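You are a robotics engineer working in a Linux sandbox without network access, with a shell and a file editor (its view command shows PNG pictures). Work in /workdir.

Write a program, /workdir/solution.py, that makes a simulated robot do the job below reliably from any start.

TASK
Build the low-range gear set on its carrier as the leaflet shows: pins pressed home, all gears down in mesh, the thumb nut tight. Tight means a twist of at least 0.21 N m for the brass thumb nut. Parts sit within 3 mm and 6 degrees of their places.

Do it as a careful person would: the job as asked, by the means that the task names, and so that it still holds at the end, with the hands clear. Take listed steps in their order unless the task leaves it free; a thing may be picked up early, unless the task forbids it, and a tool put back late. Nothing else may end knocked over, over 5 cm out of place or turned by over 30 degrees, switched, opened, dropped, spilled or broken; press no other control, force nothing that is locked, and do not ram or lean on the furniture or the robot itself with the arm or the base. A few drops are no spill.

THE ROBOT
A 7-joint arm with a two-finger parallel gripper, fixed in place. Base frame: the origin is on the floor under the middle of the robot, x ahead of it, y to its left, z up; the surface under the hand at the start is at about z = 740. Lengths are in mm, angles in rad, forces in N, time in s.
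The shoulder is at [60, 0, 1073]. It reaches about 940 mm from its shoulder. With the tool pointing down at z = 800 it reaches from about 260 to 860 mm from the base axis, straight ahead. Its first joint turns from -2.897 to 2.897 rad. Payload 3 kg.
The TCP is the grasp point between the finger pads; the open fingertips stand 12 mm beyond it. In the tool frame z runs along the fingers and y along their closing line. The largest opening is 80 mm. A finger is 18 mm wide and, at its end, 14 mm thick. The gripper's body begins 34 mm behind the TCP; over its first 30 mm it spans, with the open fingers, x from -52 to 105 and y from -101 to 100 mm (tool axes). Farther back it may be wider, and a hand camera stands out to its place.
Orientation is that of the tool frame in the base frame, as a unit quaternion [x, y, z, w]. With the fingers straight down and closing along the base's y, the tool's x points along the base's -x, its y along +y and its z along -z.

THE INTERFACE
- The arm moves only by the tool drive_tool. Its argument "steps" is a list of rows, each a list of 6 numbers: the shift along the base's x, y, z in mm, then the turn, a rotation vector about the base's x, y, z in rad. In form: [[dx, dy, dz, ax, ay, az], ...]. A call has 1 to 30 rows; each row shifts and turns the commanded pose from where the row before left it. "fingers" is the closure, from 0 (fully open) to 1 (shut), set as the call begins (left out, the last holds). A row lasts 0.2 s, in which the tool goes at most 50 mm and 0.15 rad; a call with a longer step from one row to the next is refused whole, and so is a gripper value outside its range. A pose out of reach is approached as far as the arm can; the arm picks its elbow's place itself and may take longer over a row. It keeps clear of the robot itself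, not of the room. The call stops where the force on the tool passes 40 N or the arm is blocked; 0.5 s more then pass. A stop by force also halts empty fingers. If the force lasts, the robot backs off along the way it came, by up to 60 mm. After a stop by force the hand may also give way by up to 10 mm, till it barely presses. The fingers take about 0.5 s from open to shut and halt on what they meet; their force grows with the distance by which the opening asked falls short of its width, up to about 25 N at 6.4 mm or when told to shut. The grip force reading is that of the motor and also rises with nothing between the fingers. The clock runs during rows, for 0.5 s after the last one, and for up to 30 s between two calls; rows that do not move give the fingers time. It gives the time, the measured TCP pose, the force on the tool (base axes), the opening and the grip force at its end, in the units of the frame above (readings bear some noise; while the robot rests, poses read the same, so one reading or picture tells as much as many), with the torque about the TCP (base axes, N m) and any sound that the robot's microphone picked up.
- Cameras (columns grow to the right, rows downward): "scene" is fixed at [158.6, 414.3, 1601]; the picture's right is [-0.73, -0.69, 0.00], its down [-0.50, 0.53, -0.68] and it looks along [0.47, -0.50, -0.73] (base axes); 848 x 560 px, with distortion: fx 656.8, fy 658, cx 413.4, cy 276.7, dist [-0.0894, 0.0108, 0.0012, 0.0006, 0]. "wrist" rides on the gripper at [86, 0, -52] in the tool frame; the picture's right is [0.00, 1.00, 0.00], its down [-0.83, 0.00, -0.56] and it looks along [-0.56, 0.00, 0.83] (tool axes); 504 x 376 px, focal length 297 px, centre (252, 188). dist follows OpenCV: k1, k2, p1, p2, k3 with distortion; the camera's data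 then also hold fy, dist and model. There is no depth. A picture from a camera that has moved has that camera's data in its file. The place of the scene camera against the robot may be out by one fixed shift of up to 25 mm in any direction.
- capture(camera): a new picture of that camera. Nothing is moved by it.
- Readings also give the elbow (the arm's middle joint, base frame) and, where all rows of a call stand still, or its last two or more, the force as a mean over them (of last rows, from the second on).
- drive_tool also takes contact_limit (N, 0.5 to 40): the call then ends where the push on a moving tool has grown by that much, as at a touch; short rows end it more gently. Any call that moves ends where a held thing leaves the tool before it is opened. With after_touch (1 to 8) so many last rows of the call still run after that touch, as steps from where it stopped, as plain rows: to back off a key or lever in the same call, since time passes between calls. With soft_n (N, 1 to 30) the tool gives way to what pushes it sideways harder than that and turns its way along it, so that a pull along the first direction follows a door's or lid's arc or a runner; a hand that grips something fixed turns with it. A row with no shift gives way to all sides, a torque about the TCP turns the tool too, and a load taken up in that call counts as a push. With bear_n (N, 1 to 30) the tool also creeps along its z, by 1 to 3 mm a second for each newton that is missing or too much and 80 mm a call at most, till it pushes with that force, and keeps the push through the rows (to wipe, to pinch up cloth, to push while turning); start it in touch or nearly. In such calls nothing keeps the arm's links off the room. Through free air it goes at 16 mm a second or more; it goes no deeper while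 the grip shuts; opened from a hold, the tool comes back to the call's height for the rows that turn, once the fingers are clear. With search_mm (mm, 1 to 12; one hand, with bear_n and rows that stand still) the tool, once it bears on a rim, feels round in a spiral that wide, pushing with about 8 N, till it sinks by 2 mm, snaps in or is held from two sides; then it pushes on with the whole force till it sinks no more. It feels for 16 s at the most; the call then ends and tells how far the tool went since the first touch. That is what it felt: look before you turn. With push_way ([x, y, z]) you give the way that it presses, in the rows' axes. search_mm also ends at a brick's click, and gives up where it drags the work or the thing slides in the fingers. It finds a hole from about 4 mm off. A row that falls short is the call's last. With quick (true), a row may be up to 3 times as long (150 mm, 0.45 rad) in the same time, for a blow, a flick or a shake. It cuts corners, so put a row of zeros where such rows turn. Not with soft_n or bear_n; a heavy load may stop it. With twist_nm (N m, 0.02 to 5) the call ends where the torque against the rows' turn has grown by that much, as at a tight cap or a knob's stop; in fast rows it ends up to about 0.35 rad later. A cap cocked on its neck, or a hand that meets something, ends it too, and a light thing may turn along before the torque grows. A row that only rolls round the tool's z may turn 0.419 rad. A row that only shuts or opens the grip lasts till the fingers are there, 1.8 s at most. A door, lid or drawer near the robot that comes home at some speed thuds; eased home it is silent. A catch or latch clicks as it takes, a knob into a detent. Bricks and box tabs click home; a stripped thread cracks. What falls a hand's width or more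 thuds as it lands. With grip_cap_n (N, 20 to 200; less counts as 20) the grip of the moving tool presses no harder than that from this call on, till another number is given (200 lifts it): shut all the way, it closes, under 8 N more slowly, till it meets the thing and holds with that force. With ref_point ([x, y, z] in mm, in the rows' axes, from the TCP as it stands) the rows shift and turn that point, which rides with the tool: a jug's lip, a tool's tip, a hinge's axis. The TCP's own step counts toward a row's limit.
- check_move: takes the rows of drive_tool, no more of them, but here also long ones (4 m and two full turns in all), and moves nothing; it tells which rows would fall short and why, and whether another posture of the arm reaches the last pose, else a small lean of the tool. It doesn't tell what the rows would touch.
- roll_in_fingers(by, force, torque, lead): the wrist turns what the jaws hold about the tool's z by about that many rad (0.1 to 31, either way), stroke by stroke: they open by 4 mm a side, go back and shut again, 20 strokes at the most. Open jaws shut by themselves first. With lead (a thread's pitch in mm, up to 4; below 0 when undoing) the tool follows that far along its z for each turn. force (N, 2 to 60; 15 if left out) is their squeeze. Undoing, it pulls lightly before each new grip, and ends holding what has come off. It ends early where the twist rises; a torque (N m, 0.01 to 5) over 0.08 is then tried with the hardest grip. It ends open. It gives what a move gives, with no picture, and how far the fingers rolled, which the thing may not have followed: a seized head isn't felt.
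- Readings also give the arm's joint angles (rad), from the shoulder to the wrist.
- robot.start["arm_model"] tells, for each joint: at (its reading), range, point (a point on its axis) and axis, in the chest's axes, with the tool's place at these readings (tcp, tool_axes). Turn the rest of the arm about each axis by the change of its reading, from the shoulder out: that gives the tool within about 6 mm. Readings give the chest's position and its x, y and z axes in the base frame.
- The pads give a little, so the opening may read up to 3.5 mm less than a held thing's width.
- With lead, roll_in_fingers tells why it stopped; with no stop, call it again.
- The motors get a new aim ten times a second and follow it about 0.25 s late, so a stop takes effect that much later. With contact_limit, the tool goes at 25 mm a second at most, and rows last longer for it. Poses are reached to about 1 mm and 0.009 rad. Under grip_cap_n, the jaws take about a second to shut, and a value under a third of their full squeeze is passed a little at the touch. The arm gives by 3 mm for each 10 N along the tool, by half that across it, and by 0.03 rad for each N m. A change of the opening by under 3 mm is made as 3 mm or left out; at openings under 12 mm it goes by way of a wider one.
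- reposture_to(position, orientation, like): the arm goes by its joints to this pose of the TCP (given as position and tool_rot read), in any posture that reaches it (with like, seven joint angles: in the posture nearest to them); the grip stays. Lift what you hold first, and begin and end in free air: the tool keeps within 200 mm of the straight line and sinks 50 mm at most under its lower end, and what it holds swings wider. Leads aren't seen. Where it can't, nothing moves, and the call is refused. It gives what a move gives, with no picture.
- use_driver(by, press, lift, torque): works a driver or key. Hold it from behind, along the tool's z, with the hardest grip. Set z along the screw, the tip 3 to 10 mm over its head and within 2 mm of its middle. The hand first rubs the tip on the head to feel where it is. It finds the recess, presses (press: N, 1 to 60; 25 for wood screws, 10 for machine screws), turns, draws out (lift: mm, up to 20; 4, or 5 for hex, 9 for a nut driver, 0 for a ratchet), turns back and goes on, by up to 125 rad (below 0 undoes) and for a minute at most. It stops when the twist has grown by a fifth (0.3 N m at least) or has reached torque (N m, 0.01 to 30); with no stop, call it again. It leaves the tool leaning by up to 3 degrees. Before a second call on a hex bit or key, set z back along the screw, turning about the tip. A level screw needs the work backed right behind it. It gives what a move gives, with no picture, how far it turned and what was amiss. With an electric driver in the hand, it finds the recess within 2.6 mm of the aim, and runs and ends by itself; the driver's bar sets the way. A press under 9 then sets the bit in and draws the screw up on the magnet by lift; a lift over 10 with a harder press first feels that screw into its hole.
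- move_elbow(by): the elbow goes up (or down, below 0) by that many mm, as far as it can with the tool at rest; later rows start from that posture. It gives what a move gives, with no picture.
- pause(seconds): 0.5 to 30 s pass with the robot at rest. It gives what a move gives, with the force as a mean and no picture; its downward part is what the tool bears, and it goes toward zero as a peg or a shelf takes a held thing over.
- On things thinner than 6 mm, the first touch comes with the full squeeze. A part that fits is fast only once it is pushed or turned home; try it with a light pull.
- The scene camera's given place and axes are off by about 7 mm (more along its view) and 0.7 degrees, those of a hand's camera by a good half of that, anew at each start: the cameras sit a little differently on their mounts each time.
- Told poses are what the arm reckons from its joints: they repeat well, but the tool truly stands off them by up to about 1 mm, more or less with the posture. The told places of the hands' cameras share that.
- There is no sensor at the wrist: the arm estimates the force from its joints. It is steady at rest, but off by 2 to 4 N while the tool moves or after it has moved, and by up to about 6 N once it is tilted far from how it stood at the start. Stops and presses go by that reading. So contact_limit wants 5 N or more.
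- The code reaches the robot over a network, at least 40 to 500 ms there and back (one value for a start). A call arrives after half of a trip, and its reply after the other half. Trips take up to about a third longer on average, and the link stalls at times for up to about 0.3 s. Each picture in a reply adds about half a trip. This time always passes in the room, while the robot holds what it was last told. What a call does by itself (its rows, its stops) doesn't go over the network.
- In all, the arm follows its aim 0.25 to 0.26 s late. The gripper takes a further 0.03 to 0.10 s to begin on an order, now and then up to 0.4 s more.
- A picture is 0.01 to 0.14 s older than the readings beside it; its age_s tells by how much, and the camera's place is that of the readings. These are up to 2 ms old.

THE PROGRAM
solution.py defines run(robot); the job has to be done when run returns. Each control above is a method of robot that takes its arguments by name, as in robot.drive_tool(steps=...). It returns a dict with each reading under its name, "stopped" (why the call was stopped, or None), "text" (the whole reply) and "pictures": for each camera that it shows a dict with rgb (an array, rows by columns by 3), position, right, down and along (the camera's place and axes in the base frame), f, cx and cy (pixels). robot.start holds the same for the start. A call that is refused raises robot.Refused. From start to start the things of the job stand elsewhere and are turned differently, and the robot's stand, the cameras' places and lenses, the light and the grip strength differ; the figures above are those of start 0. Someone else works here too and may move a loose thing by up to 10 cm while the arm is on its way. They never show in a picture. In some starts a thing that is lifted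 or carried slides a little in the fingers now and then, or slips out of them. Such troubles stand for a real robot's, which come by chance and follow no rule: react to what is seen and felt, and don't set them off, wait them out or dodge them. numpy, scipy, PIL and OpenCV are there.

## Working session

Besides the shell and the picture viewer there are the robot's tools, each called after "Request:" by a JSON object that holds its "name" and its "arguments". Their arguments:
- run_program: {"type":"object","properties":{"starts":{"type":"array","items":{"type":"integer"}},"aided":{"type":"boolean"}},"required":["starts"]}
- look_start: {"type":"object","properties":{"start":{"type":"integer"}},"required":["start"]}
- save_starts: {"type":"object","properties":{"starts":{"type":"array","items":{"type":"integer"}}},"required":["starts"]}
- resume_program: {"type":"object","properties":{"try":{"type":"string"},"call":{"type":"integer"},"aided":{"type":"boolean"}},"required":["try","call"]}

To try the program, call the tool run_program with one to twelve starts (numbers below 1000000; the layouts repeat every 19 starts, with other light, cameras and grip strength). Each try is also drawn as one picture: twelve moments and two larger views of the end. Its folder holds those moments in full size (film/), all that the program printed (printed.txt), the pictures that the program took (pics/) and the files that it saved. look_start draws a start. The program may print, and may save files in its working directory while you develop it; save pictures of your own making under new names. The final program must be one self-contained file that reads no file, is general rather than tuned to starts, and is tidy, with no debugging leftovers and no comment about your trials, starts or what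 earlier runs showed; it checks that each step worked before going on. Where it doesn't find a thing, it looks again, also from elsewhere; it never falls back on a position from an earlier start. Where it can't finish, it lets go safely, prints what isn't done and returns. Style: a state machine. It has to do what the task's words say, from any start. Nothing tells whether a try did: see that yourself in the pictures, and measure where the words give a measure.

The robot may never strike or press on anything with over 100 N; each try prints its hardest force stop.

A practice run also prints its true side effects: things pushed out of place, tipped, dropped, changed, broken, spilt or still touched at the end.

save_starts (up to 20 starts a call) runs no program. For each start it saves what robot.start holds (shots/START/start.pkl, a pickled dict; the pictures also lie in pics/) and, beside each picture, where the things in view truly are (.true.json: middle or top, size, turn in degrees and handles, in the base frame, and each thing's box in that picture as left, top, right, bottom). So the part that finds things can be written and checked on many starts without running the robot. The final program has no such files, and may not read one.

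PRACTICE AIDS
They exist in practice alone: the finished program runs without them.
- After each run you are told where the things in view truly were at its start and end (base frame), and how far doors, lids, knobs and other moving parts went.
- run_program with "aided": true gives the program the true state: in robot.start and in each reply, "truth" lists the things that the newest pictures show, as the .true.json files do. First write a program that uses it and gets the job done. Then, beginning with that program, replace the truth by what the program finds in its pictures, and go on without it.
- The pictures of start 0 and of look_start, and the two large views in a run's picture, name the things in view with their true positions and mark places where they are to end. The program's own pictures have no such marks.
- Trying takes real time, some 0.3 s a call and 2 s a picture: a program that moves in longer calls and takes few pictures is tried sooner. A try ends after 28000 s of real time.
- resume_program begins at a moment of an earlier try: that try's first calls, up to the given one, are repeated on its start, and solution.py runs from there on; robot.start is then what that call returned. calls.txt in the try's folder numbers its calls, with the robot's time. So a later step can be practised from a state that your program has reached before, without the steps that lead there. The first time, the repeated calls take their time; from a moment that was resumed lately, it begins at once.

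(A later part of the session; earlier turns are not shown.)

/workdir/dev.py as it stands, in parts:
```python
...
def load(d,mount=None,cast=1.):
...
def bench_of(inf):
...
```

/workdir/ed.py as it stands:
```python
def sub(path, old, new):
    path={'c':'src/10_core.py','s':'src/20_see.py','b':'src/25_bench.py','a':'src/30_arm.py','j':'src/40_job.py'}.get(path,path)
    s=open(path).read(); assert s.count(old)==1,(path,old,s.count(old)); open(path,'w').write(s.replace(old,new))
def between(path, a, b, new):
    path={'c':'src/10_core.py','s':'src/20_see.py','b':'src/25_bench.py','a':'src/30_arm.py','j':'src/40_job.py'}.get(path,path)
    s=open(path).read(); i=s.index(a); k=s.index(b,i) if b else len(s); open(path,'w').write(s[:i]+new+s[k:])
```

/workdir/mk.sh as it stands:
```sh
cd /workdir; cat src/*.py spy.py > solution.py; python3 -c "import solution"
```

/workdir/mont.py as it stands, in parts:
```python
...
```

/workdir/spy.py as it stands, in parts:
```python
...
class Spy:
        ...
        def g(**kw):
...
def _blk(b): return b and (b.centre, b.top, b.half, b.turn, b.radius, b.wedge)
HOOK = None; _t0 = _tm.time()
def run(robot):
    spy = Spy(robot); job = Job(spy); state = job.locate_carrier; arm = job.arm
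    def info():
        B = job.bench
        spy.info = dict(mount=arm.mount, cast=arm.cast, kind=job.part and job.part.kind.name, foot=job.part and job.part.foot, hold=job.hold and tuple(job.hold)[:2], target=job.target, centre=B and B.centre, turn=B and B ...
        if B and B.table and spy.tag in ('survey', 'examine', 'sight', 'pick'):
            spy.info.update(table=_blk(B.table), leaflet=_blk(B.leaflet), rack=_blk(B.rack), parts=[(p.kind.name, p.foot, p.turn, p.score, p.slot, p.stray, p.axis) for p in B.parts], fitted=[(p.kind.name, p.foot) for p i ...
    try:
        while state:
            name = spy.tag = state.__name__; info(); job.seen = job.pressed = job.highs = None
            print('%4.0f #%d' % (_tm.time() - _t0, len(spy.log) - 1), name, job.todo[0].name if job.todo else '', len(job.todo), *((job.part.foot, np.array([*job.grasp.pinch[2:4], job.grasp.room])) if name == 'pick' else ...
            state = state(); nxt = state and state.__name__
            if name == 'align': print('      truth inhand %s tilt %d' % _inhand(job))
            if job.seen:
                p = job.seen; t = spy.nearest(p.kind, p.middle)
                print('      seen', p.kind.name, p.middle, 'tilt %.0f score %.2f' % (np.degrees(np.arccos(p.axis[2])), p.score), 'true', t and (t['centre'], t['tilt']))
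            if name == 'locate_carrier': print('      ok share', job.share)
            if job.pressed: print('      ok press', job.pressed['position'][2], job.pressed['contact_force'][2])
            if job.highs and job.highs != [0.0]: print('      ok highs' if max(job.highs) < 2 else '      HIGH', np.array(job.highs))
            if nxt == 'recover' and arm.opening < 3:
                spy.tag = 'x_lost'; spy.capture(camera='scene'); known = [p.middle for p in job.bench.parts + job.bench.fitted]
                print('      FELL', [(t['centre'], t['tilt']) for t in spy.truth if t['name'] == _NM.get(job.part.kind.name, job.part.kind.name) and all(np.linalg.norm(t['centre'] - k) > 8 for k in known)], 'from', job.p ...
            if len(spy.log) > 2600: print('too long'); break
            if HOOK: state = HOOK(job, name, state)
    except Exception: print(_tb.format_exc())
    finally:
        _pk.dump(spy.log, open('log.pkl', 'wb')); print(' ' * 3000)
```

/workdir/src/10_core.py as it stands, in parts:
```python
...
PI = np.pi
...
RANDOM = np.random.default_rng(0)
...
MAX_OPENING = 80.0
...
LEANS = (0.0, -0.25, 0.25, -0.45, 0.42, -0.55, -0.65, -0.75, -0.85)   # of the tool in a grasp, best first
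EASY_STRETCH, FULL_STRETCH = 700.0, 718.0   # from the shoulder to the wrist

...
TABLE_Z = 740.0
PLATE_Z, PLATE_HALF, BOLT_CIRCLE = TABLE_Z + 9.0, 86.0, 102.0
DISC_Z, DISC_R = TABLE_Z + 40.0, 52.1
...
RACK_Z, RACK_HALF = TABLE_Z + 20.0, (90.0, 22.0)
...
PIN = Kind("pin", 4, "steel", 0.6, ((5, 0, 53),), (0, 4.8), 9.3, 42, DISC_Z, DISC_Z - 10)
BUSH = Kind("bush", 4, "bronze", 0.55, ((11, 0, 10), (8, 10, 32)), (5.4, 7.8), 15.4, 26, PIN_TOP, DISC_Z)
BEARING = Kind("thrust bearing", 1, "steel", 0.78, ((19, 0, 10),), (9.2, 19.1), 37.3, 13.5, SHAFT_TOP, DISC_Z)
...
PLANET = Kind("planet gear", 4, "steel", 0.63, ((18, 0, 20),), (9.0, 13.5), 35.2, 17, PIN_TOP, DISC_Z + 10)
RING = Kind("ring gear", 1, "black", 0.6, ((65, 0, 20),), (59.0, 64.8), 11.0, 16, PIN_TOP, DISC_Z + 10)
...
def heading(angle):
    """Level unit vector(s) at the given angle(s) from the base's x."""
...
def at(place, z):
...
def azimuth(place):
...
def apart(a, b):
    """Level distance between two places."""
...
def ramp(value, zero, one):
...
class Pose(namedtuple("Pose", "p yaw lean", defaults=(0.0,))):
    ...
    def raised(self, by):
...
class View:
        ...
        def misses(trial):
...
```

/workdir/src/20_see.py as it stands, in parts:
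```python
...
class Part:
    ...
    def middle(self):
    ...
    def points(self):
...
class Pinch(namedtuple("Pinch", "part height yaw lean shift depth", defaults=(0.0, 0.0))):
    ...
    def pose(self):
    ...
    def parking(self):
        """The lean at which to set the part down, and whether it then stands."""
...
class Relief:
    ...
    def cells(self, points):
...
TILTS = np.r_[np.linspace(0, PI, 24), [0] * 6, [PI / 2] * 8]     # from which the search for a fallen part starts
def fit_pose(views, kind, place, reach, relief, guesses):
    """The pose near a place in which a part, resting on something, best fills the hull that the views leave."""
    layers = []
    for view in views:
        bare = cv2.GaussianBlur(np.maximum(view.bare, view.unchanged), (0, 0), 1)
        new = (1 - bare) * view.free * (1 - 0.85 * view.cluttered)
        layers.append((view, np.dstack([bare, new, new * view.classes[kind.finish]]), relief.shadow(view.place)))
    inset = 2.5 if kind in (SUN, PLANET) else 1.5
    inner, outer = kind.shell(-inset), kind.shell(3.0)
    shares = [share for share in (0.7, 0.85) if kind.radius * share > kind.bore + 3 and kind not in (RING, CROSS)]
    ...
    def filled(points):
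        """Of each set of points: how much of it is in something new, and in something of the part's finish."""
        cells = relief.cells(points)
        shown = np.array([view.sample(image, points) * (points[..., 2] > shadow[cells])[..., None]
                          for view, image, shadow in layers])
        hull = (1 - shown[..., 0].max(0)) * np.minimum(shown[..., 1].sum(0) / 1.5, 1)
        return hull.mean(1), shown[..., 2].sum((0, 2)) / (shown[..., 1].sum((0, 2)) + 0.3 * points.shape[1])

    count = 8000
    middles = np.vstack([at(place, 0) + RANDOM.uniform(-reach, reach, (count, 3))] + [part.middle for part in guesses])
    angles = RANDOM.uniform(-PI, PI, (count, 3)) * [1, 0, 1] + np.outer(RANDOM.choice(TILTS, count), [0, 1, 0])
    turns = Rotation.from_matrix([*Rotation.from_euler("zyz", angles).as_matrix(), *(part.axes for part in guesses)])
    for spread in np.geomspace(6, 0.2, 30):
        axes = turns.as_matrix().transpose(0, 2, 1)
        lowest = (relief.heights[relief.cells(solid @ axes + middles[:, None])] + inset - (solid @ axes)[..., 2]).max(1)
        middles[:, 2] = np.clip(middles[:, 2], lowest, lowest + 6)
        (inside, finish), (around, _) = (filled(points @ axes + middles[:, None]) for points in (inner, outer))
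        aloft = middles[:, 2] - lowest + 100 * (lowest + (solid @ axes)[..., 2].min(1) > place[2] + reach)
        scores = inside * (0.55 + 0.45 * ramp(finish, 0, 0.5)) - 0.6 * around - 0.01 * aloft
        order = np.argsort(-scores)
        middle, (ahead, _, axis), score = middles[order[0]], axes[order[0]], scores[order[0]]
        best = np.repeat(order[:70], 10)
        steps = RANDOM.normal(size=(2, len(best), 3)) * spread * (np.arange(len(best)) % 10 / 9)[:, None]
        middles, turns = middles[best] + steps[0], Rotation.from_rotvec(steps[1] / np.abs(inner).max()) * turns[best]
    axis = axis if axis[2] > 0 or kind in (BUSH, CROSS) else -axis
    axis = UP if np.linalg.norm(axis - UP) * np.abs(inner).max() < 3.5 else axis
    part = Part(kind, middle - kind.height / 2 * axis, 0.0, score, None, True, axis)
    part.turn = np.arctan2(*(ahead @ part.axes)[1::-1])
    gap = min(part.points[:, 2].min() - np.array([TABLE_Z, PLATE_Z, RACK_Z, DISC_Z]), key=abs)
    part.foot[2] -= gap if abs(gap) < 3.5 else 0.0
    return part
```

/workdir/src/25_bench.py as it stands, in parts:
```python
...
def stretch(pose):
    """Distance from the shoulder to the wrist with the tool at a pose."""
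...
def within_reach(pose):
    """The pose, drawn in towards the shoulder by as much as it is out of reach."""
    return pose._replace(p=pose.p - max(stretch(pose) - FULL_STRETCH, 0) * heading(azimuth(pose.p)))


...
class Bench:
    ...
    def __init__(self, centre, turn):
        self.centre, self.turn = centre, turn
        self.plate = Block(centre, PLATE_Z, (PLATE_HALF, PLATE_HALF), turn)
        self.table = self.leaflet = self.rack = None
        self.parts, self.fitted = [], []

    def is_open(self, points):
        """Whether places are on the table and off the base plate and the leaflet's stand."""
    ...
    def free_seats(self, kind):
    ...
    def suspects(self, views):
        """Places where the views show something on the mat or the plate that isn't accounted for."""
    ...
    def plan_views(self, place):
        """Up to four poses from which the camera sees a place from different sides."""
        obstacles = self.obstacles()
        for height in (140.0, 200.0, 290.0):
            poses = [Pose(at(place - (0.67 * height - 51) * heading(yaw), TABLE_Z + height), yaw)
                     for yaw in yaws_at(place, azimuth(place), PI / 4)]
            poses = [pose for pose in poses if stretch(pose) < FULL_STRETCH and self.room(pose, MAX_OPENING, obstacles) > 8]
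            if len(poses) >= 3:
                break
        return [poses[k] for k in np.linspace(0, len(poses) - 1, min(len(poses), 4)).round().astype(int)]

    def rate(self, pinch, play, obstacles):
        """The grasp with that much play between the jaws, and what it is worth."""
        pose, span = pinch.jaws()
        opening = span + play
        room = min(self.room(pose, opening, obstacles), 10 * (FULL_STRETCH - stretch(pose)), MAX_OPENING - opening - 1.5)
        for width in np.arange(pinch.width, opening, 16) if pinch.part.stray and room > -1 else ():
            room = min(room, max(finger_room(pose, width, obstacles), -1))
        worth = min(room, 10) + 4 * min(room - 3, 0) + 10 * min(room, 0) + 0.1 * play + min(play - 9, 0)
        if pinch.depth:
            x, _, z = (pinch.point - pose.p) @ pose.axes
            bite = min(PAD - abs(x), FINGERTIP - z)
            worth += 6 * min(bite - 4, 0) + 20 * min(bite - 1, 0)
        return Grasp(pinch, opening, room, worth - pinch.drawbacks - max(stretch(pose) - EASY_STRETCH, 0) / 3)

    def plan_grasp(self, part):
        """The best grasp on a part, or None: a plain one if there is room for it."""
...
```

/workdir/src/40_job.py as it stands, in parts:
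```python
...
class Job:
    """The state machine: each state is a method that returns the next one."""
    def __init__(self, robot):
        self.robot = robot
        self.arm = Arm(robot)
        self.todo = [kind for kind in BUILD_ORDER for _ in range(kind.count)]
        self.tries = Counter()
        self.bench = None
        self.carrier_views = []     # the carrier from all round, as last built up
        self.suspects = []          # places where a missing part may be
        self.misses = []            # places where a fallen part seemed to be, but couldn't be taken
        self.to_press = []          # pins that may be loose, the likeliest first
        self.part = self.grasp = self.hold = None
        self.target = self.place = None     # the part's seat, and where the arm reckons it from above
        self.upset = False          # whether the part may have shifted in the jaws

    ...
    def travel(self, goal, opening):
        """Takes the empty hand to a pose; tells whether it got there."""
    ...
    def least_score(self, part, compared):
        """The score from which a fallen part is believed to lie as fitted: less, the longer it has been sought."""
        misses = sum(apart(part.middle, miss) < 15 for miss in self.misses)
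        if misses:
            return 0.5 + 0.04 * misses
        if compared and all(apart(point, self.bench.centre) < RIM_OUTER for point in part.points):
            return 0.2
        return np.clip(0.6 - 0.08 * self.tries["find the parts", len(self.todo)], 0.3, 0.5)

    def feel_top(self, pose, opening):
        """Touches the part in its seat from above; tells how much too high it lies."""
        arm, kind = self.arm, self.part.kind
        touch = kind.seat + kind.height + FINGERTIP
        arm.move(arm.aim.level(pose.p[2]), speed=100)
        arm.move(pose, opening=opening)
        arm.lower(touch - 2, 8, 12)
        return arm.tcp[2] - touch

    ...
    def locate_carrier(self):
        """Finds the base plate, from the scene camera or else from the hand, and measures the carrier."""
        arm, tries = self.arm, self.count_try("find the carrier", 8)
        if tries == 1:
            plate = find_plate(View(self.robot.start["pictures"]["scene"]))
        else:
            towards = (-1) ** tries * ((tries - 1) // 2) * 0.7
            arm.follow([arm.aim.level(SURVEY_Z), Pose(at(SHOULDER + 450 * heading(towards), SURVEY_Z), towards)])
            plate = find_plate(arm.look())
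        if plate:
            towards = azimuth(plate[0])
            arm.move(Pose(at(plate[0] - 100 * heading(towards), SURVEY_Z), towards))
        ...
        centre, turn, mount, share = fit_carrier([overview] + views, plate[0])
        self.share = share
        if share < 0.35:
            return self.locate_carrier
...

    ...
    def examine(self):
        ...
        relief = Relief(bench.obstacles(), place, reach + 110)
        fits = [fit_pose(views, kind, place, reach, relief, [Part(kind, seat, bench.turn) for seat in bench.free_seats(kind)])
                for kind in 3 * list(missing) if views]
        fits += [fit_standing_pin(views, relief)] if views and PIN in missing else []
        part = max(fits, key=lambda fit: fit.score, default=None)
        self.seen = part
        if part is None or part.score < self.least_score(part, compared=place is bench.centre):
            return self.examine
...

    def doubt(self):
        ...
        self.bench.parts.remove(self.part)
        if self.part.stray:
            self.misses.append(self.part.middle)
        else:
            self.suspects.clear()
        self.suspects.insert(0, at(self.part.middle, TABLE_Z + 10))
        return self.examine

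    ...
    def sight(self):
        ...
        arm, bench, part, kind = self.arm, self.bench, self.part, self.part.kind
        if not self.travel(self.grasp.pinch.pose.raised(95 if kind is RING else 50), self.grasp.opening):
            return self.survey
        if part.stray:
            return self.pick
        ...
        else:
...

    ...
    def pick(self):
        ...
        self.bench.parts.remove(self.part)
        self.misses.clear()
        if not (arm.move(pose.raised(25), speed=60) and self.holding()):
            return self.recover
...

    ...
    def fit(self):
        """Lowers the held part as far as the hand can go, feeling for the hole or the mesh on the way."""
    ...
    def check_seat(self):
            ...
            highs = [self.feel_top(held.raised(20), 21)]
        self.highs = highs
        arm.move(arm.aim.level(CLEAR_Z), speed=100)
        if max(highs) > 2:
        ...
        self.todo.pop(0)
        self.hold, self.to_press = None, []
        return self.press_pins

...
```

View /workdir/v/a.png

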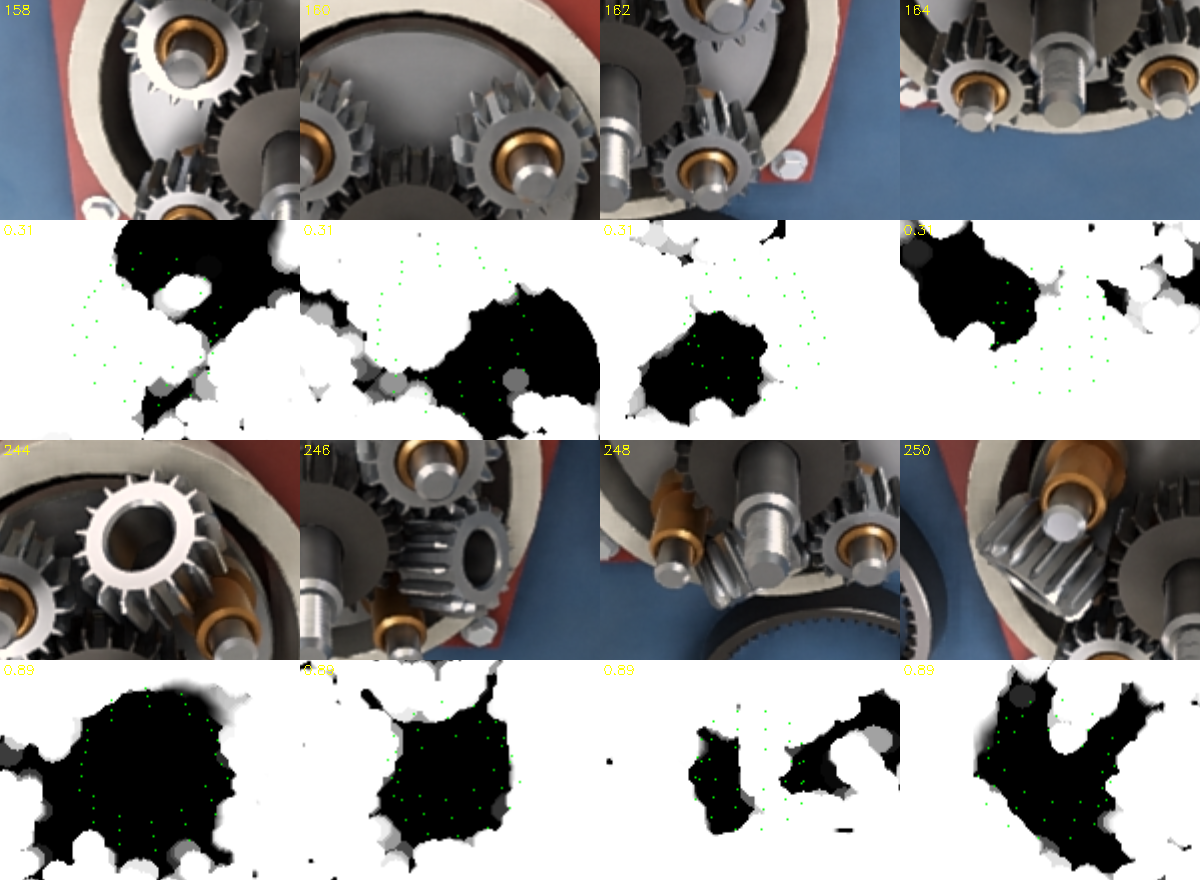

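```bash
cd /workdir && python3 - <<'E'
from ed import *
between('s','''    count = 8000
''','''        order = np.argsort(-scores)''','''    def rate(middles, axes):
        (inside, finish), (around, _) = (filled(points @ axes + middles[:, None]) for points in (inner, outer))
        return inside * (0.55 + 0.45 * ramp(finish, 0, 0.5)) - 0.6 * around

    count = 8000
    middles = at(place, 0) + RANDOM.uniform(-reach, reach, (count, 3))
    turns = Rotation.from_euler("zyz", RANDOM.uniform(-PI, PI, (count, 3)) * [1, 0, 1]
                                + np.outer(RANDOM.choice(TILTS, count), [0, 1, 0]))
    for spread in np.geomspace(6, 0.2, 30):
        axes = turns.as_matrix().transpose(0, 2, 1)
        body = solid @ axes
        lowest = (relief.heights[relief.cells(body + middles[:, None])] + inset - body[..., 2]).max(1)
        middles[:, 2] = np.clip(middles[:, 2], lowest, lowest + 6)
        aloft = middles[:, 2] - lowest + 100 * (lowest + body[..., 2].min(1) > place[2] + reach)
        scores = rate(middles, axes) - 0.01 * aloft
''')
sub('s','''    gap = min(part.points[:, 2].min() - np.array([TABLE_Z, PLATE_Z, RACK_Z, DISC_Z]), key=abs)
    part.foot[2] -= gap if abs(gap) < 3.5 else 0.0
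    return part''','''    hover = min(part.points[:, 2].min() - np.array([TABLE_Z, PLATE_Z, RACK_Z, DISC_Z]), key=abs)
    part.foot[2] -= hover if abs(hover) < 3.5 else 0.0
    guesses = [replace(guess, score=rate(guess.middle[None], guess.axes.T[None])[0] + 0.05) for guess in guesses]
    return max([part] + guesses, key=lambda fit: fit.score)''')
sub('s','''"""The pose near a place in which a part, resting on something, best fills the hull that the views leave."""''','''"""The pose in which a part best fills the hull that the views leave: resting near a place, or as guessed."""''')
sub('j','''        fits = [fit_pose(views, kind, place, reach, relief, [Part(kind, seat, bench.turn) for seat in bench.free_seats(kind)])
                for kind in 3 * list(missing) if views]
''','''        fits = [fit_pose(views, kind, place, reach, relief,
                         [Part(kind, seat, bench.turn, stray=True) for seat in bench.free_seats(kind)])
                for kind in 3 * list(missing) if views]
''')
between('j','''        misses = sum(''','''    def feel_top''','''        if compared and part.kind is BEARING and apart(part.middle, self.bench.centre) < DISC_R:
            least = 0.2     # it is as grey as the carrier
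        else:
            least = np.clip(0.6 - 0.08 * self.tries["find the parts", len(self.todo)], 0.3, 0.5)
        return least + 0.04 * len(self.bench.tried_on(part))

''')
sub('j','''        self.misses = []            # places where a fallen part seemed to be, but couldn't be taken
''','')
sub('j','''        if self.part.stray:
            self.misses.append(self.part.middle)
        else:
            self.suspects.clear()
        self.suspects.insert(0, at(self.part.middle, TABLE_Z + 10))
''','''        self.suspects = [at(self.part.middle, TABLE_Z + 10)] + (self.suspects if self.part.stray else [])
''')
sub('j','''        self.misses.clear()
''','')
sub('j','''        if not self.travel(self.grasp.pinch.pose.raised(95 if kind is RING else 50), self.grasp.opening):
            return self.survey
''','''        pose = self.grasp.pinch.pose
        bench.tried.append(pose._replace(p=part.middle))
        if not self.travel(pose.raised(95 if kind is RING else 50), self.grasp.opening):
            return self.survey
''')
sub('j','''        self.hold, self.to_press = None, []
''','''        self.hold, self.to_press, bench.tried = None, [], []
''')
sub('b','''        self.parts, self.fitted = [], []
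''','''        self.parts, self.fitted = [], []
        self.tried = []     # grasps tried on the part in turn: its place, with the tool's yaw and lean
''')
sub('b','''    def rate(self, pinch''','''    def tried_on(self, part):
        return [pose for pose in self.tried if apart(pose.p, part.middle) < 15]

    def rate(self, pinch''')
sub('b','''        room = min(self.room(pose, opening, obstacles), 10 * (FULL_STRETCH - stretch(pose)), MAX_OPENING - opening - 1.5)
''','''        reach = min(FULL_STRETCH - stretch(pose), stretch(pose.raised(50)) - LEAST_STRETCH)
        room = min(self.room(pose, opening, obstacles), 10 * reach, MAX_OPENING - opening - 1.5)
''')
sub('b','''        if pinch.depth:
''','''        worth -= 3 * sum(abs(old.yaw - pose.yaw) + abs(old.lean - pose.lean) < 0.4 for old in self.tried_on(pinch.part))
        if pinch.depth:
''')
sub('b','''    """The pose, drawn in towards the shoulder by as much as it is out of reach."""
    return pose._replace(p=pose.p - max(stretch(pose) - FULL_STRETCH, 0) * heading(azimuth(pose.p)))
''','''    """The pose, shifted towards or away from the shoulder by as much as it is out of reach."""
    excess = stretch(pose) - np.clip(stretch(pose), LEAST_STRETCH, FULL_STRETCH)
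    return pose._replace(p=pose.p - excess * heading(azimuth(pose.p)))
''')
sub('b','''            poses = [pose for pose in poses if stretch(pose) < FULL_STRETCH and self.room(pose, MAX_OPENING, obstacles) > 8]
''','''            poses = [pose for pose in poses
                     if LEAST_STRETCH < stretch(pose) < FULL_STRETCH and self.room(pose, MAX_OPENING, obstacles) > 8]
''')
sub('c','''EASY_STRETCH, FULL_STRETCH = 700.0, 718.0   # from''','''LEAST_STRETCH, EASY_STRETCH, FULL_STRETCH = 205.0, 700.0, 718.0     # from''')
E
cat > t29.py <<'E'
from dev import *
V=load('runs/048_start17'); inf=[v for v in V if v.i<262 and 'table' in v.info][-1].info; B=bench_of(inf)
print(B.table, B.table.centre[0]-B.table.half[0])
for x in (300,325,350,380):
  print(x,'views',[(p.p.round().tolist(),round(float(p.yaw),1)) for p in B.plan_views(np.array([x,-9,750.]))])
  for k in (BUSH,PIN,PLANET):
    out=[]
    for a in np.arange(0,6.2,PI/3):
        ax=heading(a); p=Part(k,np.array([x,-9,740+k.radius])-k.height/2*ax,stray=True,axis=ax); g=B.plan_grasp(p)
        out.append(g and (round(float(g.pinch.yaw),1),round(float(g.pinch.lean),2),round(float(g.room)),bool(g.pinch.parking[1])))
    print('  ',k.name,out)
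E
(python3 t29.py > o1.txt 2>&1; python3 t22.py >> o1.txt) & python3 t24.py 049_start3 047_start17:0:90 044_start5 046_start5 > o2.txt; wait; cat o1.txt; grep '^  [Tnf]' o2.txt
```

```text
Block(centre=array([638.01,  19.93, 740.  ]), top=740.0, half=(np.float64(396.36344327089637), np.float64(650.6139708134621)), turn=-0.003400000000000014, radius=0.0, wedge=False, hole=-inf) 241.6501071596889
300 views [([305.0, 134.0, 1030.0], -1.6), ([295.0, -152.0, 1030.0], 1.5), ([397.0, -114.0, 1030.0], 2.3), ([443.0, -14.0, 1030.0], 3.1)]
   bush [(3.1, 0.25, 15, True), (1.0, -0.45, 15, False), (-1.0, -0.45, 15, False), (-0.0, -0.45, 15, False), (1.0, -0.45, 15, False), (2.1, 0.42, 10, True)]
   pin [(3.1, 0.42, 10, True), (-1.9, 0.42, 10, True), (2.1, 0.42, 10, True), (3.1, 0.42, 10, True), (1.0, -0.45, 11, False), (2.1, 0.42, 10, True)]
   planet gear [(3.1, 0.25, 15, True), (1.0, -0.45, 15, False), (2.1, 0.42, 12, True), (3.1, 0.25, 15, True), (1.0, -0.45, 15, False), (2.1, 0.42, 12, True)]
325 views [([330.0, 134.0, 1030.0], -1.6), ([320.0, -152.0, 1030.0], 1.5), ([423.0, -114.0, 1030.0], 2.3), ([468.0, -14.0, 1030.0], 3.1)]
   bush [(3.1, 0.25, 15, True), (-1.8, 0.42, 10, True), (-1.0, -0.25, 15, False), (-0.0, -0.25, 15, False), (1.0, -0.25, 15, False), (2.1, 0.25, 15, True)]
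   pin [(3.1, 0.42, 10, True), (-1.9, 0.42, 10, True), (2.1, 0.42, 10, True), (3.1, 0.42, 10, True), (1.0, -0.25, 15, False), (2.1, 0.42, 10, True)]
   planet gear [(3.1, 0.25, 15, True), (-1.8, 0.42, 12, True), (2.1, 0.25, 15, True), (3.1, 0.25, 15, True), (-1.8, 0.42, 12, True), (2.1, 0.25, 15, True)]
350 views [([351.0, 34.0, 880.0], -1.6), ([349.0, -52.0, 880.0], 1.5), ([379.0, -40.0, 880.0], 2.3), ([393.0, -10.0, 880.0], 3.1)]
   bush [(3.1, 0.25, 15, True), (-1.8, 0.25, 15, True), (-1.3, 0.42, 10, True), (-0.0, -0.25, 15, False), (1.3, 0.25, 15, True), (2.1, 0.25, 15, True)]
   pin [(3.1, 0.42, 10, True), (-1.9, 0.42, 10, True), (2.1, 0.42, 10, True), (3.1, 0.42, 10, True), (1.3, 0.42, 10, True), (2.1, 0.42, 10, True)]
   planet gear [(3.1, 0.25, 15, True), (1.3, 0.25, 15, True), (2.1, 0.25, 15, True), (3.1, 0.25, 15, True), (1.3, 0.25, 15, True), (2.1, 0.25, 15, True)]
380 views [([381.0, 34.0, 880.0], -1.6), ([379.0, -52.0, 880.0], 1.5), ([409.0, -40.0, 880.0], 2.3), ([423.0, -10.0, 880.0], 3.1)]
   bush [(3.1, 0.25, 10, True), (1.0, 0.0, 15, False), (-1.0, 0.25, 12, True), (-0.0, 0.0, 15, False), (1.0, 0.25, 15, True), (2.1, 0.25, 15, True)]
   pin [(3.1, 0.42, 5, True), (1.0, 0.42, 10, True), (-1.0, 0.42, 10, True), (3.1, 0.42, 5, True), (1.0, 0.42, 10, True), (-1.0, 0.42, 10, True)]
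   planet gear [(3.1, 0.25, 11, True), (1.0, 0.25, 15, True), (-1.0, 0.25, 13, True), (3.1, 0.25, 11, True), (1.0, 0.25, 15, True), (-1.0, 0.25, 13, True)]
start10 17 [712.94 659.18] 0.776 [] 3.7 2.9 s [('carrier cross', [4.22, -0.75, 15.0, 699.81])]
start12 17 [920.09 124.92] 0.003 ([919.0, 120.0], -90.0) 3.4 3.3 s []
start13 17 [540.85 821.02] 0.779 [] 3.6 8.5 s []
start15 17 [919.03  25.13] 0.012 ([921.0, 22.0], -89.0) 3.5 0.5 s []
start16 17 [902.6  104.43] 0.001 [] 3.6 2.0 s []
start17 17 [921.76  20.1 ] 0.022 [] 3.4 1.7 s []
start18 17 [871.09  73.09] 0.005 ([869.0, 70.0], -90.0) 3.4 1.5 s []
start3 17 [924.06  21.27] 0.023 [] 3.6 2.7 s [('planet gear', [0.0, 0.0, 4.75, 643.28]), ('thrust bearing', [2.85, -0.85, 2.39, 715.55])]
start5 17 [613.86 732.62] 0.769 [] 3.9 5.6 s [('planet gear', [4.03, -0.75, 4.02, 692.12]), ('planet gear', [3.53, -0.55, 6.86, 705.41])]
start7 17 [913.98   0.73] -0.039 [] 3.6 4.7 s []
  TRUE  049 67 4 gear C 0.88 gap 0 err 2.0 tilt 85/90
  TRUE  049 89 4 gear - 0.94 gap 30 err 1.0 tilt 90/90
  TRUE  049 158 4 gear C 0.86 gap -1 err 2.6 tilt 0/180
  TRUE  049 177 4 gear C 0.88 gap -2 err 2.1 tilt 0/180
  TRUE  049 244 4 gear C 0.89 gap -2 err 4.6 tilt 0/48
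  TRUE  047 68 4 bush C 0.91 gap 0 err 2.1 tilt 0/0
  TRUE  047 86 4 bush C 0.92 gap 0 err 1.8 tilt 0/0
  TRUE  044 67 4 beari C 0.26 gap 0 err 1.7 tilt 0/0
  TRUE  044 132 4 gear C 0.90 gap -0 err 1.0 tilt 0/180
  TRUE  046 68 4 pin C 0.70 gap -10 err 1.7 tilt 0/0
  TRUE  046 131 4 pin C 0.73 gap 0 err 1.0 tilt 78/77
  TRUE  046 157 4 pin - 0.73 gap 30 err 0.8 tilt 0/0
  TRUE  046 212 4 pin C 0.63 gap -10 err 1.8 tilt 0/0
```

```bash
cd /workdir && python3 - <<'E'
from ed import *
sub('j','        self.share = share\n','')
sub('j','        self.seen = part\n','')
sub('j','        self.highs = highs\n','')
sub('spy.py','''HOOK = None;''','''_ls, _ft = Job.least_score, Job.feel_top
def _ls2(s, part, compared): s.seen = part; return _ls(s, part, compared)
def _ft2(s, *a): h = _ft(s, *a); s.highs = (s.highs or []) + [h]; return h
Job.least_score, Job.feel_top = _ls2, _ft2
HOOK = None;''')
sub('spy.py',"            if name == 'locate_carrier': print('      ok share', job.share)\n",'')
E
awk 'length>120{print FILENAME": "FNR": "$0}' src/*.py; sh mk.sh; cp -r src src_v5
```

```text
src/20_see.py: 237:         return float(np.clip(upright + quarters * PI / 2, least, max(LEANS))), quarters == 0 and upright <= max(LEANS) + slack
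src/20_see.py: 273:     kernel = sum(weight * zone / max(zone.sum(), 1) for weight, zone in ((0.5, on), (0.5, rim), (-0.8, around), (-0.6, bore)))
src/25_bench.py: 150:         least = gap(body, [block for block in obstacles if block.beside(pose.p) < (300 if block.top > CARRY_Z else 170)])
src/40_job.py: 418:         print(f"Stopped: {why}. Not done:", ", ".join(left + [f"{self.loose_pins} x pin to press home"] * (self.loose_pins > 0)))
```

Request:
{"name": "run_program", "arguments": {"starts": [42,43,44,45,46,47,48,49]}}

```text
start 42: the program ran to its end; ended at 2012 s after 1006 calls; force stops 0; side effects: none; picture: runs/051_start42/film.png
truly, at the start (base frame, mm): bronze bush middle [478.0, -356.0, 756.0], turned -87.0 degrees; planet gear middle [504.0, -440.0, 750.0], turned -157.0 degrees; bronze bush middle [699.0, 9.0, 756.0], turned 126.0 degrees; planet gear middle [698.0, -66.0, 750.0], turned 111.0 degrees; bronze bush middle [392.0, -192.0, 756.0], turned -77.0 degrees; planet gear middle [637.0, -442.0, 750.0], turned -108.0 degrees; bronze bush middle [679.0, -283.0, 756.0], turned -30.0 degrees; planet gear middle [403.0, -328.0, 750.0], turned 81.0 degrees; thrust bearing middle [646.0, 222.0, 745.0], turned 8.0 degrees; sun gear middle [707.0, 143.0, 750.0], turned 35.0 degrees; ring gear middle [351.0, 232.0, 750.0], turned -12.0 degrees; carrier cross middle [406.0, 369.0, 752.0], turned 0.0 degrees; planet pin middle [561.0, -222.0, 770.0], turned -89.0 degrees; planet pin middle [562.0, -266.0, 770.0], turned -89.0 degrees; planet pin middle [563.0, -310.0, 770.0], turned -89.0 degrees; planet pin middle [564.0, -354.0, 770.0], turned -89.0 degrees
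truly, at the end (base frame, mm): planet gear middle [588.0, -2.0, 800.0], turned -75.0 degrees; planet gear middle [532.0, -2.0, 800.0], turned 102.0 degrees; bronze bush middle [531.0, -58.0, 796.0], turned -161.0 degrees; planet gear middle [531.0, -58.0, 800.0], turned 168.0 degrees; planet gear middle [588.0, -58.0, 800.0], turned 81.0 degrees; sun gear middle [560.0, -30.0, 800.0], turned -136.0 degrees; ring gear middle [559.0, -29.0, 800.0], turned -51.0 degrees; carrier cross middle [560.0, -30.0, 824.0], turned 0.0 degrees; planet pin middle [588.0, -2.0, 796.0], turned 12.0 degrees; planet pin middle [532.0, -2.0, 796.0], turned 71.0 degrees; planet pin middle [532.0, -58.0, 796.0], turned -169.0 degrees; planet pin middle [588.0, -58.0, 796.0], turned -101.0 degrees; brass thumb nut middle [560.0, -30.0, 844.0], turned 17.0 degrees; leaflet middle [871.0, -34.0, 873.0], turned -92.0 degrees; pin holder middle [563.0, -288.0, 750.0], turned -89.0 degrees

start 43: the program ran to its end; ended at 1466 s after 742 calls; force stops 0; side effects: none; picture: runs/051_start43/film.png
truly, at the start (base frame, mm): bronze bush middle [341.0, 432.0, 756.0], turned -9.0 degrees; planet gear middle [477.0, 194.0, 750.0], turned 164.0 degrees; bronze bush middle [427.0, 314.0, 756.0], turned 107.0 degrees; planet gear middle [821.0, 413.0, 750.0], turned -57.0 degrees; bronze bush middle [570.0, 352.0, 756.0], turned 12.0 degrees; planet gear middle [755.0, 511.0, 750.0], turned 7.0 degrees; bronze bush middle [565.0, 246.0, 756.0], turned 161.0 degrees; planet gear middle [839.0, 268.0, 750.0], turned -157.0 degrees; thrust bearing middle [427.0, 658.0, 745.0], turned -108.0 degrees; sun gear middle [510.0, 620.0, 750.0], turned -129.0 degrees;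 ring gear middle [244.0, 548.0, 750.0], turned -165.0 degrees; carrier cross middle [119.0, 791.0, 752.0], turned -102.0 degrees; planet pin middle [654.0, 422.0, 770.0], turned -42.0 degrees; planet pin middle [687.0, 393.0, 770.0], turned -42.0 degrees; planet pin middle [719.0, 363.0, 770.0], turned -42.0 degrees; planet pin middle [752.0, 334.0, 770.0], turned -42.0 degrees
truly, at the end (base frame, mm): planet gear middle [492.0, 481.0, 800.0], turned 140.0 degrees; planet gear middle [413.0, 480.0, 800.0], turned 27.0 degrees; bronze bush middle [413.0, 480.0, 796.0], turned -179.0 degrees; planet gear middle [453.0, 521.0, 800.0], turned 130.0 degrees; planet gear middle [452.0, 441.0, 800.0], turned -20.0 degrees; sun gear middle [452.0, 481.0, 800.0], turned -83.0 degrees; ring gear middle [451.0, 480.0, 800.0], turned -104.0 degrees; carrier cross middle [452.0, 481.0, 824.0], turned -45.0 degrees; planet pin middle [453.0, 441.0, 796.0], turned -173.0 degrees; planet pin middle [453.0, 521.0, 796.0], turned 101.0 degrees; planet pin middle [413.0, 481.0, 796.0], turned 123.0 degrees; planet pin middle [493.0, 481.0, 796.0], turned -59.0 degrees; brass thumb nut middle [453.0, 481.0, 844.0], turned 152.0 degrees; leaflet middle [615.0, 732.0, 873.0], turned -46.0 degrees; pin holder middle [703.0, 378.0, 750.0], turned -42.0 degrees

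start 44: the program ran to its end; ended at 1170 s after 607 calls; force stops 1, the hardest at 40 N; side effects: none; picture: runs/051_start44/film.png
truly, at the start (base frame, mm): bronze bush middle [679.0, -263.0, 756.0], turned 32.0 degrees; planet gear middle [529.0, -278.0, 750.0], turned -174.0 degrees; bronze bush middle [820.0, -81.0, 756.0], turned -31.0 degrees; planet gear middle [568.0, 20.0, 750.0], turned 119.0 degrees; bronze bush middle [748.0, -226.0, 756.0], turned 113.0 degrees; planet gear middle [486.0, 266.0, 750.0], turned -86.0 degrees; bronze bush middle [451.0, 42.0, 756.0], turned -74.0 degrees; planet gear middle [612.0, -134.0, 750.0], turned -29.0 degrees; thrust bearing middle [752.0, 197.0, 745.0], turned -106.0 degrees; sun gear middle [771.0, 436.0, 750.0], turned 170.0 degrees; ring gear middle [553.0, 377.0, 750.0], turned 94.0 degrees; carrier cross middle [594.0, 552.0, 752.0], turned 107.0 degrees; planet pin middle [688.0, -9.0, 770.0], turned -62.0 degrees; planet pin middle [709.0, -48.0, 770.0], turned -62.0 degrees; planet pin middle [730.0, -87.0, 770.0], turned -62.0 degrees; planet pin middle [751.0, -126.0, 770.0], turned -62.0 degrees
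truly, at the end (base frame, mm): planet gear middle [582.0, 142.0, 800.0], turned 70.0 degrees; planet gear middle [582.0, 198.0, 800.0], turned -136.0 degrees; bronze bush middle [582.0, 198.0, 796.0], turned -91.0 degrees; planet gear middle [638.0, 198.0, 800.0], turned -48.0 degrees; planet gear middle [639.0, 142.0, 800.0], turned -41.0 degrees; sun gear middle [610.0, 170.0, 800.0], turned 128.0 degrees; ring gear middle [611.0, 170.0, 800.0], turned 145.0 degrees; carrier cross middle [611.0, 170.0, 824.0], turned 90.0 degrees; planet pin middle [638.0, 198.0, 796.0], turned -16.0 degrees; planet pin middle [582.0, 198.0, 796.0], turned 78.0 degrees; planet pin middle [582.0, 142.0, 796.0], turned 174.0 degrees; planet pin middle [638.0, 142.0, 796.0], turned -91.0 degrees; brass thumb nut middle [610.0, 170.0, 844.0], turned -21.0 degrees; leaflet middle [919.0, 170.0, 873.0], turned -90.0 degrees; pin holder middle [719.0, -68.0, 750.0], turned -62.0 degrees

start 45: the program ran to its end; ended at 1123 s after 622 calls; force stops 0; side effects: none; picture: runs/051_start45/film.png
truly, at the start (base frame, mm): bronze bush middle [545.0, -340.0, 756.0], turned 102.0 degrees; planet gear middle [829.0, -362.0, 750.0], turned 32.0 degrees; bronze bush middle [474.0, -105.0, 756.0], turned -13.0 degrees; planet gear middle [806.0, -287.0, 750.0], turned -171.0 degrees; bronze bush middle [606.0, -200.0, 756.0], turned 14.0 degrees; planet gear middle [517.0, -452.0, 750.0], turned 175.0 degrees; bronze bush middle [459.0, -234.0, 756.0], turned -21.0 degrees; planet gear middle [660.0, -430.0, 750.0], turned -98.0 degrees; thrust bearing middle [553.0, 282.0, 745.0], turned -114.0 degrees; sun gear middle [733.0, -63.0, 750.0], turned -164.0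 degrees; ring gear middle [407.0, 78.0, 750.0], turned -93.0 degrees; carrier cross middle [411.0, 260.0, 752.0], turned 119.0 degrees; planet pin middle [713.0, -205.0, 770.0], turned -94.0 degrees; planet pin middle [709.0, -249.0, 770.0], turned -94.0 degrees; planet pin middle [706.0, -293.0, 770.0], turned -94.0 degrees; planet pin middle [703.0, -337.0, 770.0], turned -94.0 degrees
truly, at the end (base frame, mm): bronze bush middle [638.0, -59.0, 796.0], turned 93.0 degrees; planet gear middle [638.0, -1.0, 800.0], turned 55.0 degrees; bronze bush middle [582.0, -58.0, 796.0], turned -104.0 degrees; planet gear middle [581.0, -2.0, 800.0], turned -35.0 degrees; bronze bush middle [638.0, -1.0, 796.0], turned 95.0 degrees; planet gear middle [638.0, -59.0, 800.0], turned -179.0 degrees; bronze bush middle [582.0, -2.0, 796.0], turned 141.0 degrees; planet gear middle [583.0, -59.0, 800.0], turned -167.0 degrees; sun gear middle [610.0, -30.0, 800.0], turned 33.0 degrees; ring gear middle [611.0, -29.0, 800.0], turned -102.0 degrees; carrier cross middle [411.0, 260.0, 752.0], turned 119.0 degrees; planet pin middle [638.0, -58.0, 796.0], turned -99.0 degrees; planet pin middle [638.0, -2.0, 796.0], turned -30.0 degrees; planet pin middle [582.0, -2.0, 796.0], turned 78.0 degrees; planet pin middle [582.0, -58.0, 796.0], turned -168.0 degrees; brass thumb nut middle [670.0, 409.0, 748.0], turned -170.0 degrees

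start 46: the program ran to its end; ended at 1193 s after 607 calls; force stops 1, the hardest at 40 N; side effects: none; picture: runs/051_start46/film.png
truly, at the start (base frame, mm): bronze bush middle [440.0, 126.0, 756.0], turned -158.0 degrees; planet gear middle [449.0, 72.0, 750.0], turned -11.0 degrees; bronze bush middle [552.0, -234.0, 756.0], turned -75.0 degrees; planet gear middle [823.0, -142.0, 750.0], turned 9.0 degrees; bronze bush middle [693.0, -238.0, 756.0], turned 10.0 degrees; planet gear middle [625.0, -237.0, 750.0], turned 140.0 degrees; bronze bush middle [776.0, 20.0, 756.0], turned 2.0 degrees; planet gear middle [403.0, -105.0, 750.0], turned -6.0 degrees; thrust bearing middle [778.0, 89.0, 745.0], turned -98.0 degrees; sun gear middle [650.0, 289.0, 750.0], turned -167.0 degrees; ring gear middle [497.0, 314.0, 750.0], turned -151.0 degrees; carrier cross middle [556.0, 496.0, 752.0], turned -178.0 degrees; planet pin middle [667.0, -18.0, 770.0], turned -96.0 degrees; planet pin middle [662.0, -62.0, 770.0], turned -96.0 degrees; planet pin middle [658.0, -106.0, 770.0], turned -96.0 degrees; planet pin middle [653.0, -150.0, 770.0], turned -96.0 degrees
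truly, at the end (base frame, mm): planet gear middle [582.0, 91.0, 800.0], turned -168.0 degrees; planet gear middle [582.0, 149.0, 800.0], turned 137.0 degrees; planet gear middle [638.0, 92.0, 800.0], turned 122.0 degrees; bronze bush middle [582.0, 91.0, 796.0], turned -149.0 degrees; planet gear middle [637.0, 148.0, 800.0], turned 57.0 degrees; sun gear middle [610.0, 120.0, 800.0], turned -103.0 degrees; ring gear middle [609.0, 119.0, 800.0], turned -95.0 degrees; carrier cross middle [610.0, 120.0, 824.0], turned 180.0 degrees; planet pin middle [582.0, 92.0, 796.0], turned 151.0 degrees; planet pin middle [582.0, 148.0, 796.0], turned 43.0 degrees; planet pin middle [638.0, 148.0, 796.0], turned -11.0 degrees; planet pin middle [638.0, 92.0, 796.0], turned -124.0 degrees; brass thumb nut middle [610.0, 120.0, 844.0], turned -26.0 degrees; pin holder middle [660.0, -84.0, 750.0], turned -96.0 degrees; leaflet middle [919.0, 120.0, 873.0], turned -90.0 degrees

start 47: the program ran to its end; ended at 2661 s after 1554 calls; force stops 0; side effects: none; picture: runs/051_start47/film.png
truly, at the start (base frame, mm): bronze bush middle [555.0, -118.0, 756.0], turned 4.0 degrees; planet gear middle [712.0, 137.0, 750.0], turned -69.0 degrees; bronze bush middle [501.0, -124.0, 756.0], turned -52.0 degrees; planet gear middle [443.0, -144.0, 750.0], turned -106.0 degrees; bronze bush middle [689.0, 32.0, 756.0], turned 6.0 degrees; planet gear middle [650.0, -296.0, 750.0], turned -65.0 degrees; bronze bush middle [728.0, -92.0, 756.0], turned -40.0 degrees; planet gear middle [428.0, -78.0, 750.0], turned -63.0 degrees; thrust bearing middle [345.0, 184.0, 745.0], turned -111.0 degrees; sun gear middle [688.0, 300.0, 750.0], turned -35.0 degrees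; ring gear middle [551.0, 238.0, 750.0], turned 12.0 degrees; carrier cross middle [522.0, 390.0, 752.0], turned -132.0 degrees; planet pin middle [659.0, -97.0, 770.0], turned -101.0 degrees; planet pin middle [650.0, -141.0, 770.0], turned -101.0 degrees; planet pin middle [641.0, -184.0, 770.0], turned -101.0 degrees; planet pin middle [633.0, -227.0, 770.0], turned -101.0 degrees
truly, at the end (base frame, mm): bronze bush middle [531.0, 42.0, 796.0], turned -145.0 degrees; bronze bush middle [589.0, 42.0, 796.0], turned -73.0 degrees; planet gear middle [588.0, 98.0, 800.0], turned -39.0 degrees; bronze bush middle [532.0, 99.0, 796.0], turned 18.0 degrees; planet gear middle [531.0, 42.0, 800.0], turned 164.0 degrees; bronze bush middle [588.0, 98.0, 796.0], turned 9.0 degrees; planet gear middle [589.0, 42.0, 800.0], turned -100.0 degrees; thrust bearing middle [560.0, 70.0, 785.0], turned -58.0 degrees; sun gear middle [560.0, 70.0, 800.0], turned 16.0 degrees; ring gear middle [551.0, 238.0, 750.0], turned 12.0 degrees; carrier cross middle [522.0, 390.0, 752.0], turned -132.0 degrees; planet pin middle [532.0, 42.0, 796.0], turned 79.0 degrees; planet pin middle [532.0, 98.0, 796.0], turned 45.0 degrees; planet pin middle [588.0, 98.0, 796.0], turned -11.0 degrees; planet pin middle [588.0, 42.0, 796.0], turned -124.0 degrees; brass thumb nut middle [343.0, 107.0, 748.0], turned 28.0 degrees

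start 48: the program ran to its end; ended at 1382 s after 623 calls; force stops 0; side effects: none; picture: runs/051_start48/film.png
truly, at the start (base frame, mm): bronze bush middle [535.0, 85.0, 756.0], turned -62.0 degrees; planet gear middle [588.0, 561.0, 750.0], turned 56.0 degrees; bronze bush middle [584.0, 102.0, 756.0], turned -71.0 degrees; planet gear middle [633.0, 500.0, 750.0], turned 177.0 degrees; bronze bush middle [610.0, 191.0, 756.0], turned -177.0 degrees; planet gear middle [871.0, 191.0, 750.0], turned -131.0 degrees; bronze bush middle [773.0, 189.0, 756.0], turned -177.0 degrees; planet gear middle [480.0, 256.0, 750.0], turned 163.0 degrees; thrust bearing middle [399.0, 550.0, 745.0], turned 155.0 degrees; sun gear middle [127.0, 670.0, 750.0], turned -139.0 degrees; ring gear middle [243.0, 462.0, 750.0], turned 36.0 degrees; carrier cross middle [422.0, 796.0, 752.0], turned -86.0 degrees; planet pin middle [679.0, 424.0, 770.0], turned -68.0 degrees; planet pin middle [696.0, 383.0, 770.0], turned -68.0 degrees; planet pin middle [712.0, 342.0, 770.0], turned -68.0 degrees; planet pin middle [728.0, 301.0, 770.0], turned -68.0 degrees
truly, at the end (base frame, mm): bronze bush middle [448.0, 445.0, 796.0], turned 106.0 degrees; planet gear middle [448.0, 445.0, 800.0], turned -124.0 degrees; planet gear middle [488.0, 405.0, 800.0], turned 55.0 degrees; planet gear middle [488.0, 485.0, 800.0], turned -151.0 degrees; planet gear middle [528.0, 445.0, 800.0], turned 142.0 degrees; sun gear middle [488.0, 445.0, 800.0], turned -103.0 degrees; ring gear middle [489.0, 445.0, 800.0], turned 102.0 degrees; carrier cross middle [488.0, 446.0, 824.0], turned -135.0 degrees; planet pin middle [528.0, 445.0, 796.0], turned -120.0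 degrees; planet pin middle [488.0, 485.0, 796.0], turned -11.0 degrees; planet pin middle [448.0, 445.0, 796.0], turned 61.0 degrees; planet pin middle [488.0, 405.0, 796.0], turned -179.0 degrees; brass thumb nut middle [488.0, 445.0, 844.0], turned 97.0 degrees; pin holder middle [704.0, 363.0, 750.0], turned -68.0 degrees; leaflet middle [706.0, 664.0, 873.0], turned -45.0 degrees

start 49: the program ran to its end; ended at 1375 s after 643 calls; force stops 0; side effects: none; picture: runs/051_start49/film.png
truly, at the start (base frame, mm): bronze bush middle [436.0, -7.0, 756.0], turned 11.0 degrees; planet gear middle [559.0, -107.0, 750.0], turned -125.0 degrees; bronze bush middle [668.0, -215.0, 756.0], turned 150.0 degrees; planet gear middle [447.0, -130.0, 750.0], turned -159.0 degrees; bronze bush middle [568.0, -201.0, 756.0], turned 146.0 degrees; planet gear middle [650.0, -304.0, 750.0], turned -126.0 degrees; bronze bush middle [717.0, 36.0, 756.0], turned -86.0 degrees; planet gear middle [466.0, -255.0, 750.0], turned 98.0 degrees; thrust bearing middle [697.0, 280.0, 745.0], turned -126.0 degrees; sun gear middle [617.0, 476.0, 750.0], turned -165.0 degrees; ring gear middle [571.0, 259.0, 750.0], turned 22.0 degrees; carrier cross middle [385.0, 287.0, 752.0], turned 69.0 degrees; planet pin middle [722.0, -96.0, 770.0], turned -86.0 degrees; planet pin middle [725.0, -140.0, 770.0], turned -86.0 degrees; planet pin middle [728.0, -184.0, 770.0], turned -86.0 degrees; planet pin middle [731.0, -228.0, 770.0], turned -86.0 degrees
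truly, at the end (base frame, mm): bronze bush middle [588.0, 42.0, 796.0], turned -36.0 degrees; planet gear middle [532.0, 99.0, 800.0], turned 38.0 degrees; bronze bush middle [532.0, 41.0, 796.0], turned 14.0 degrees; planet gear middle [588.0, 98.0, 800.0], turned -98.0 degrees; bronze bush middle [588.0, 98.0, 796.0], turned -146.0 degrees; planet gear middle [587.0, 41.0, 800.0], turned -144.0 degrees; bronze bush middle [532.0, 99.0, 796.0], turned 50.0 degrees; planet gear middle [532.0, 41.0, 800.0], turned 70.0 degrees; sun gear middle [560.0, 70.0, 800.0], turned -110.0 degrees; ring gear middle [559.0, 71.0, 800.0], turned 83.0 degrees; carrier cross middle [385.0, 287.0, 752.0], turned 69.0 degrees; planet pin middle [532.0, 98.0, 796.0], turned 61.0 degrees; planet pin middle [532.0, 42.0, 796.0], turned 146.0 degrees; planet pin middle [588.0, 42.0, 796.0], turned -97.0 degrees; planet pin middle [588.0, 98.0, 796.0], turned -11.0 degrees; brass thumb nut middle [391.0, 143.0, 748.0], turned 54.0 degrees
```

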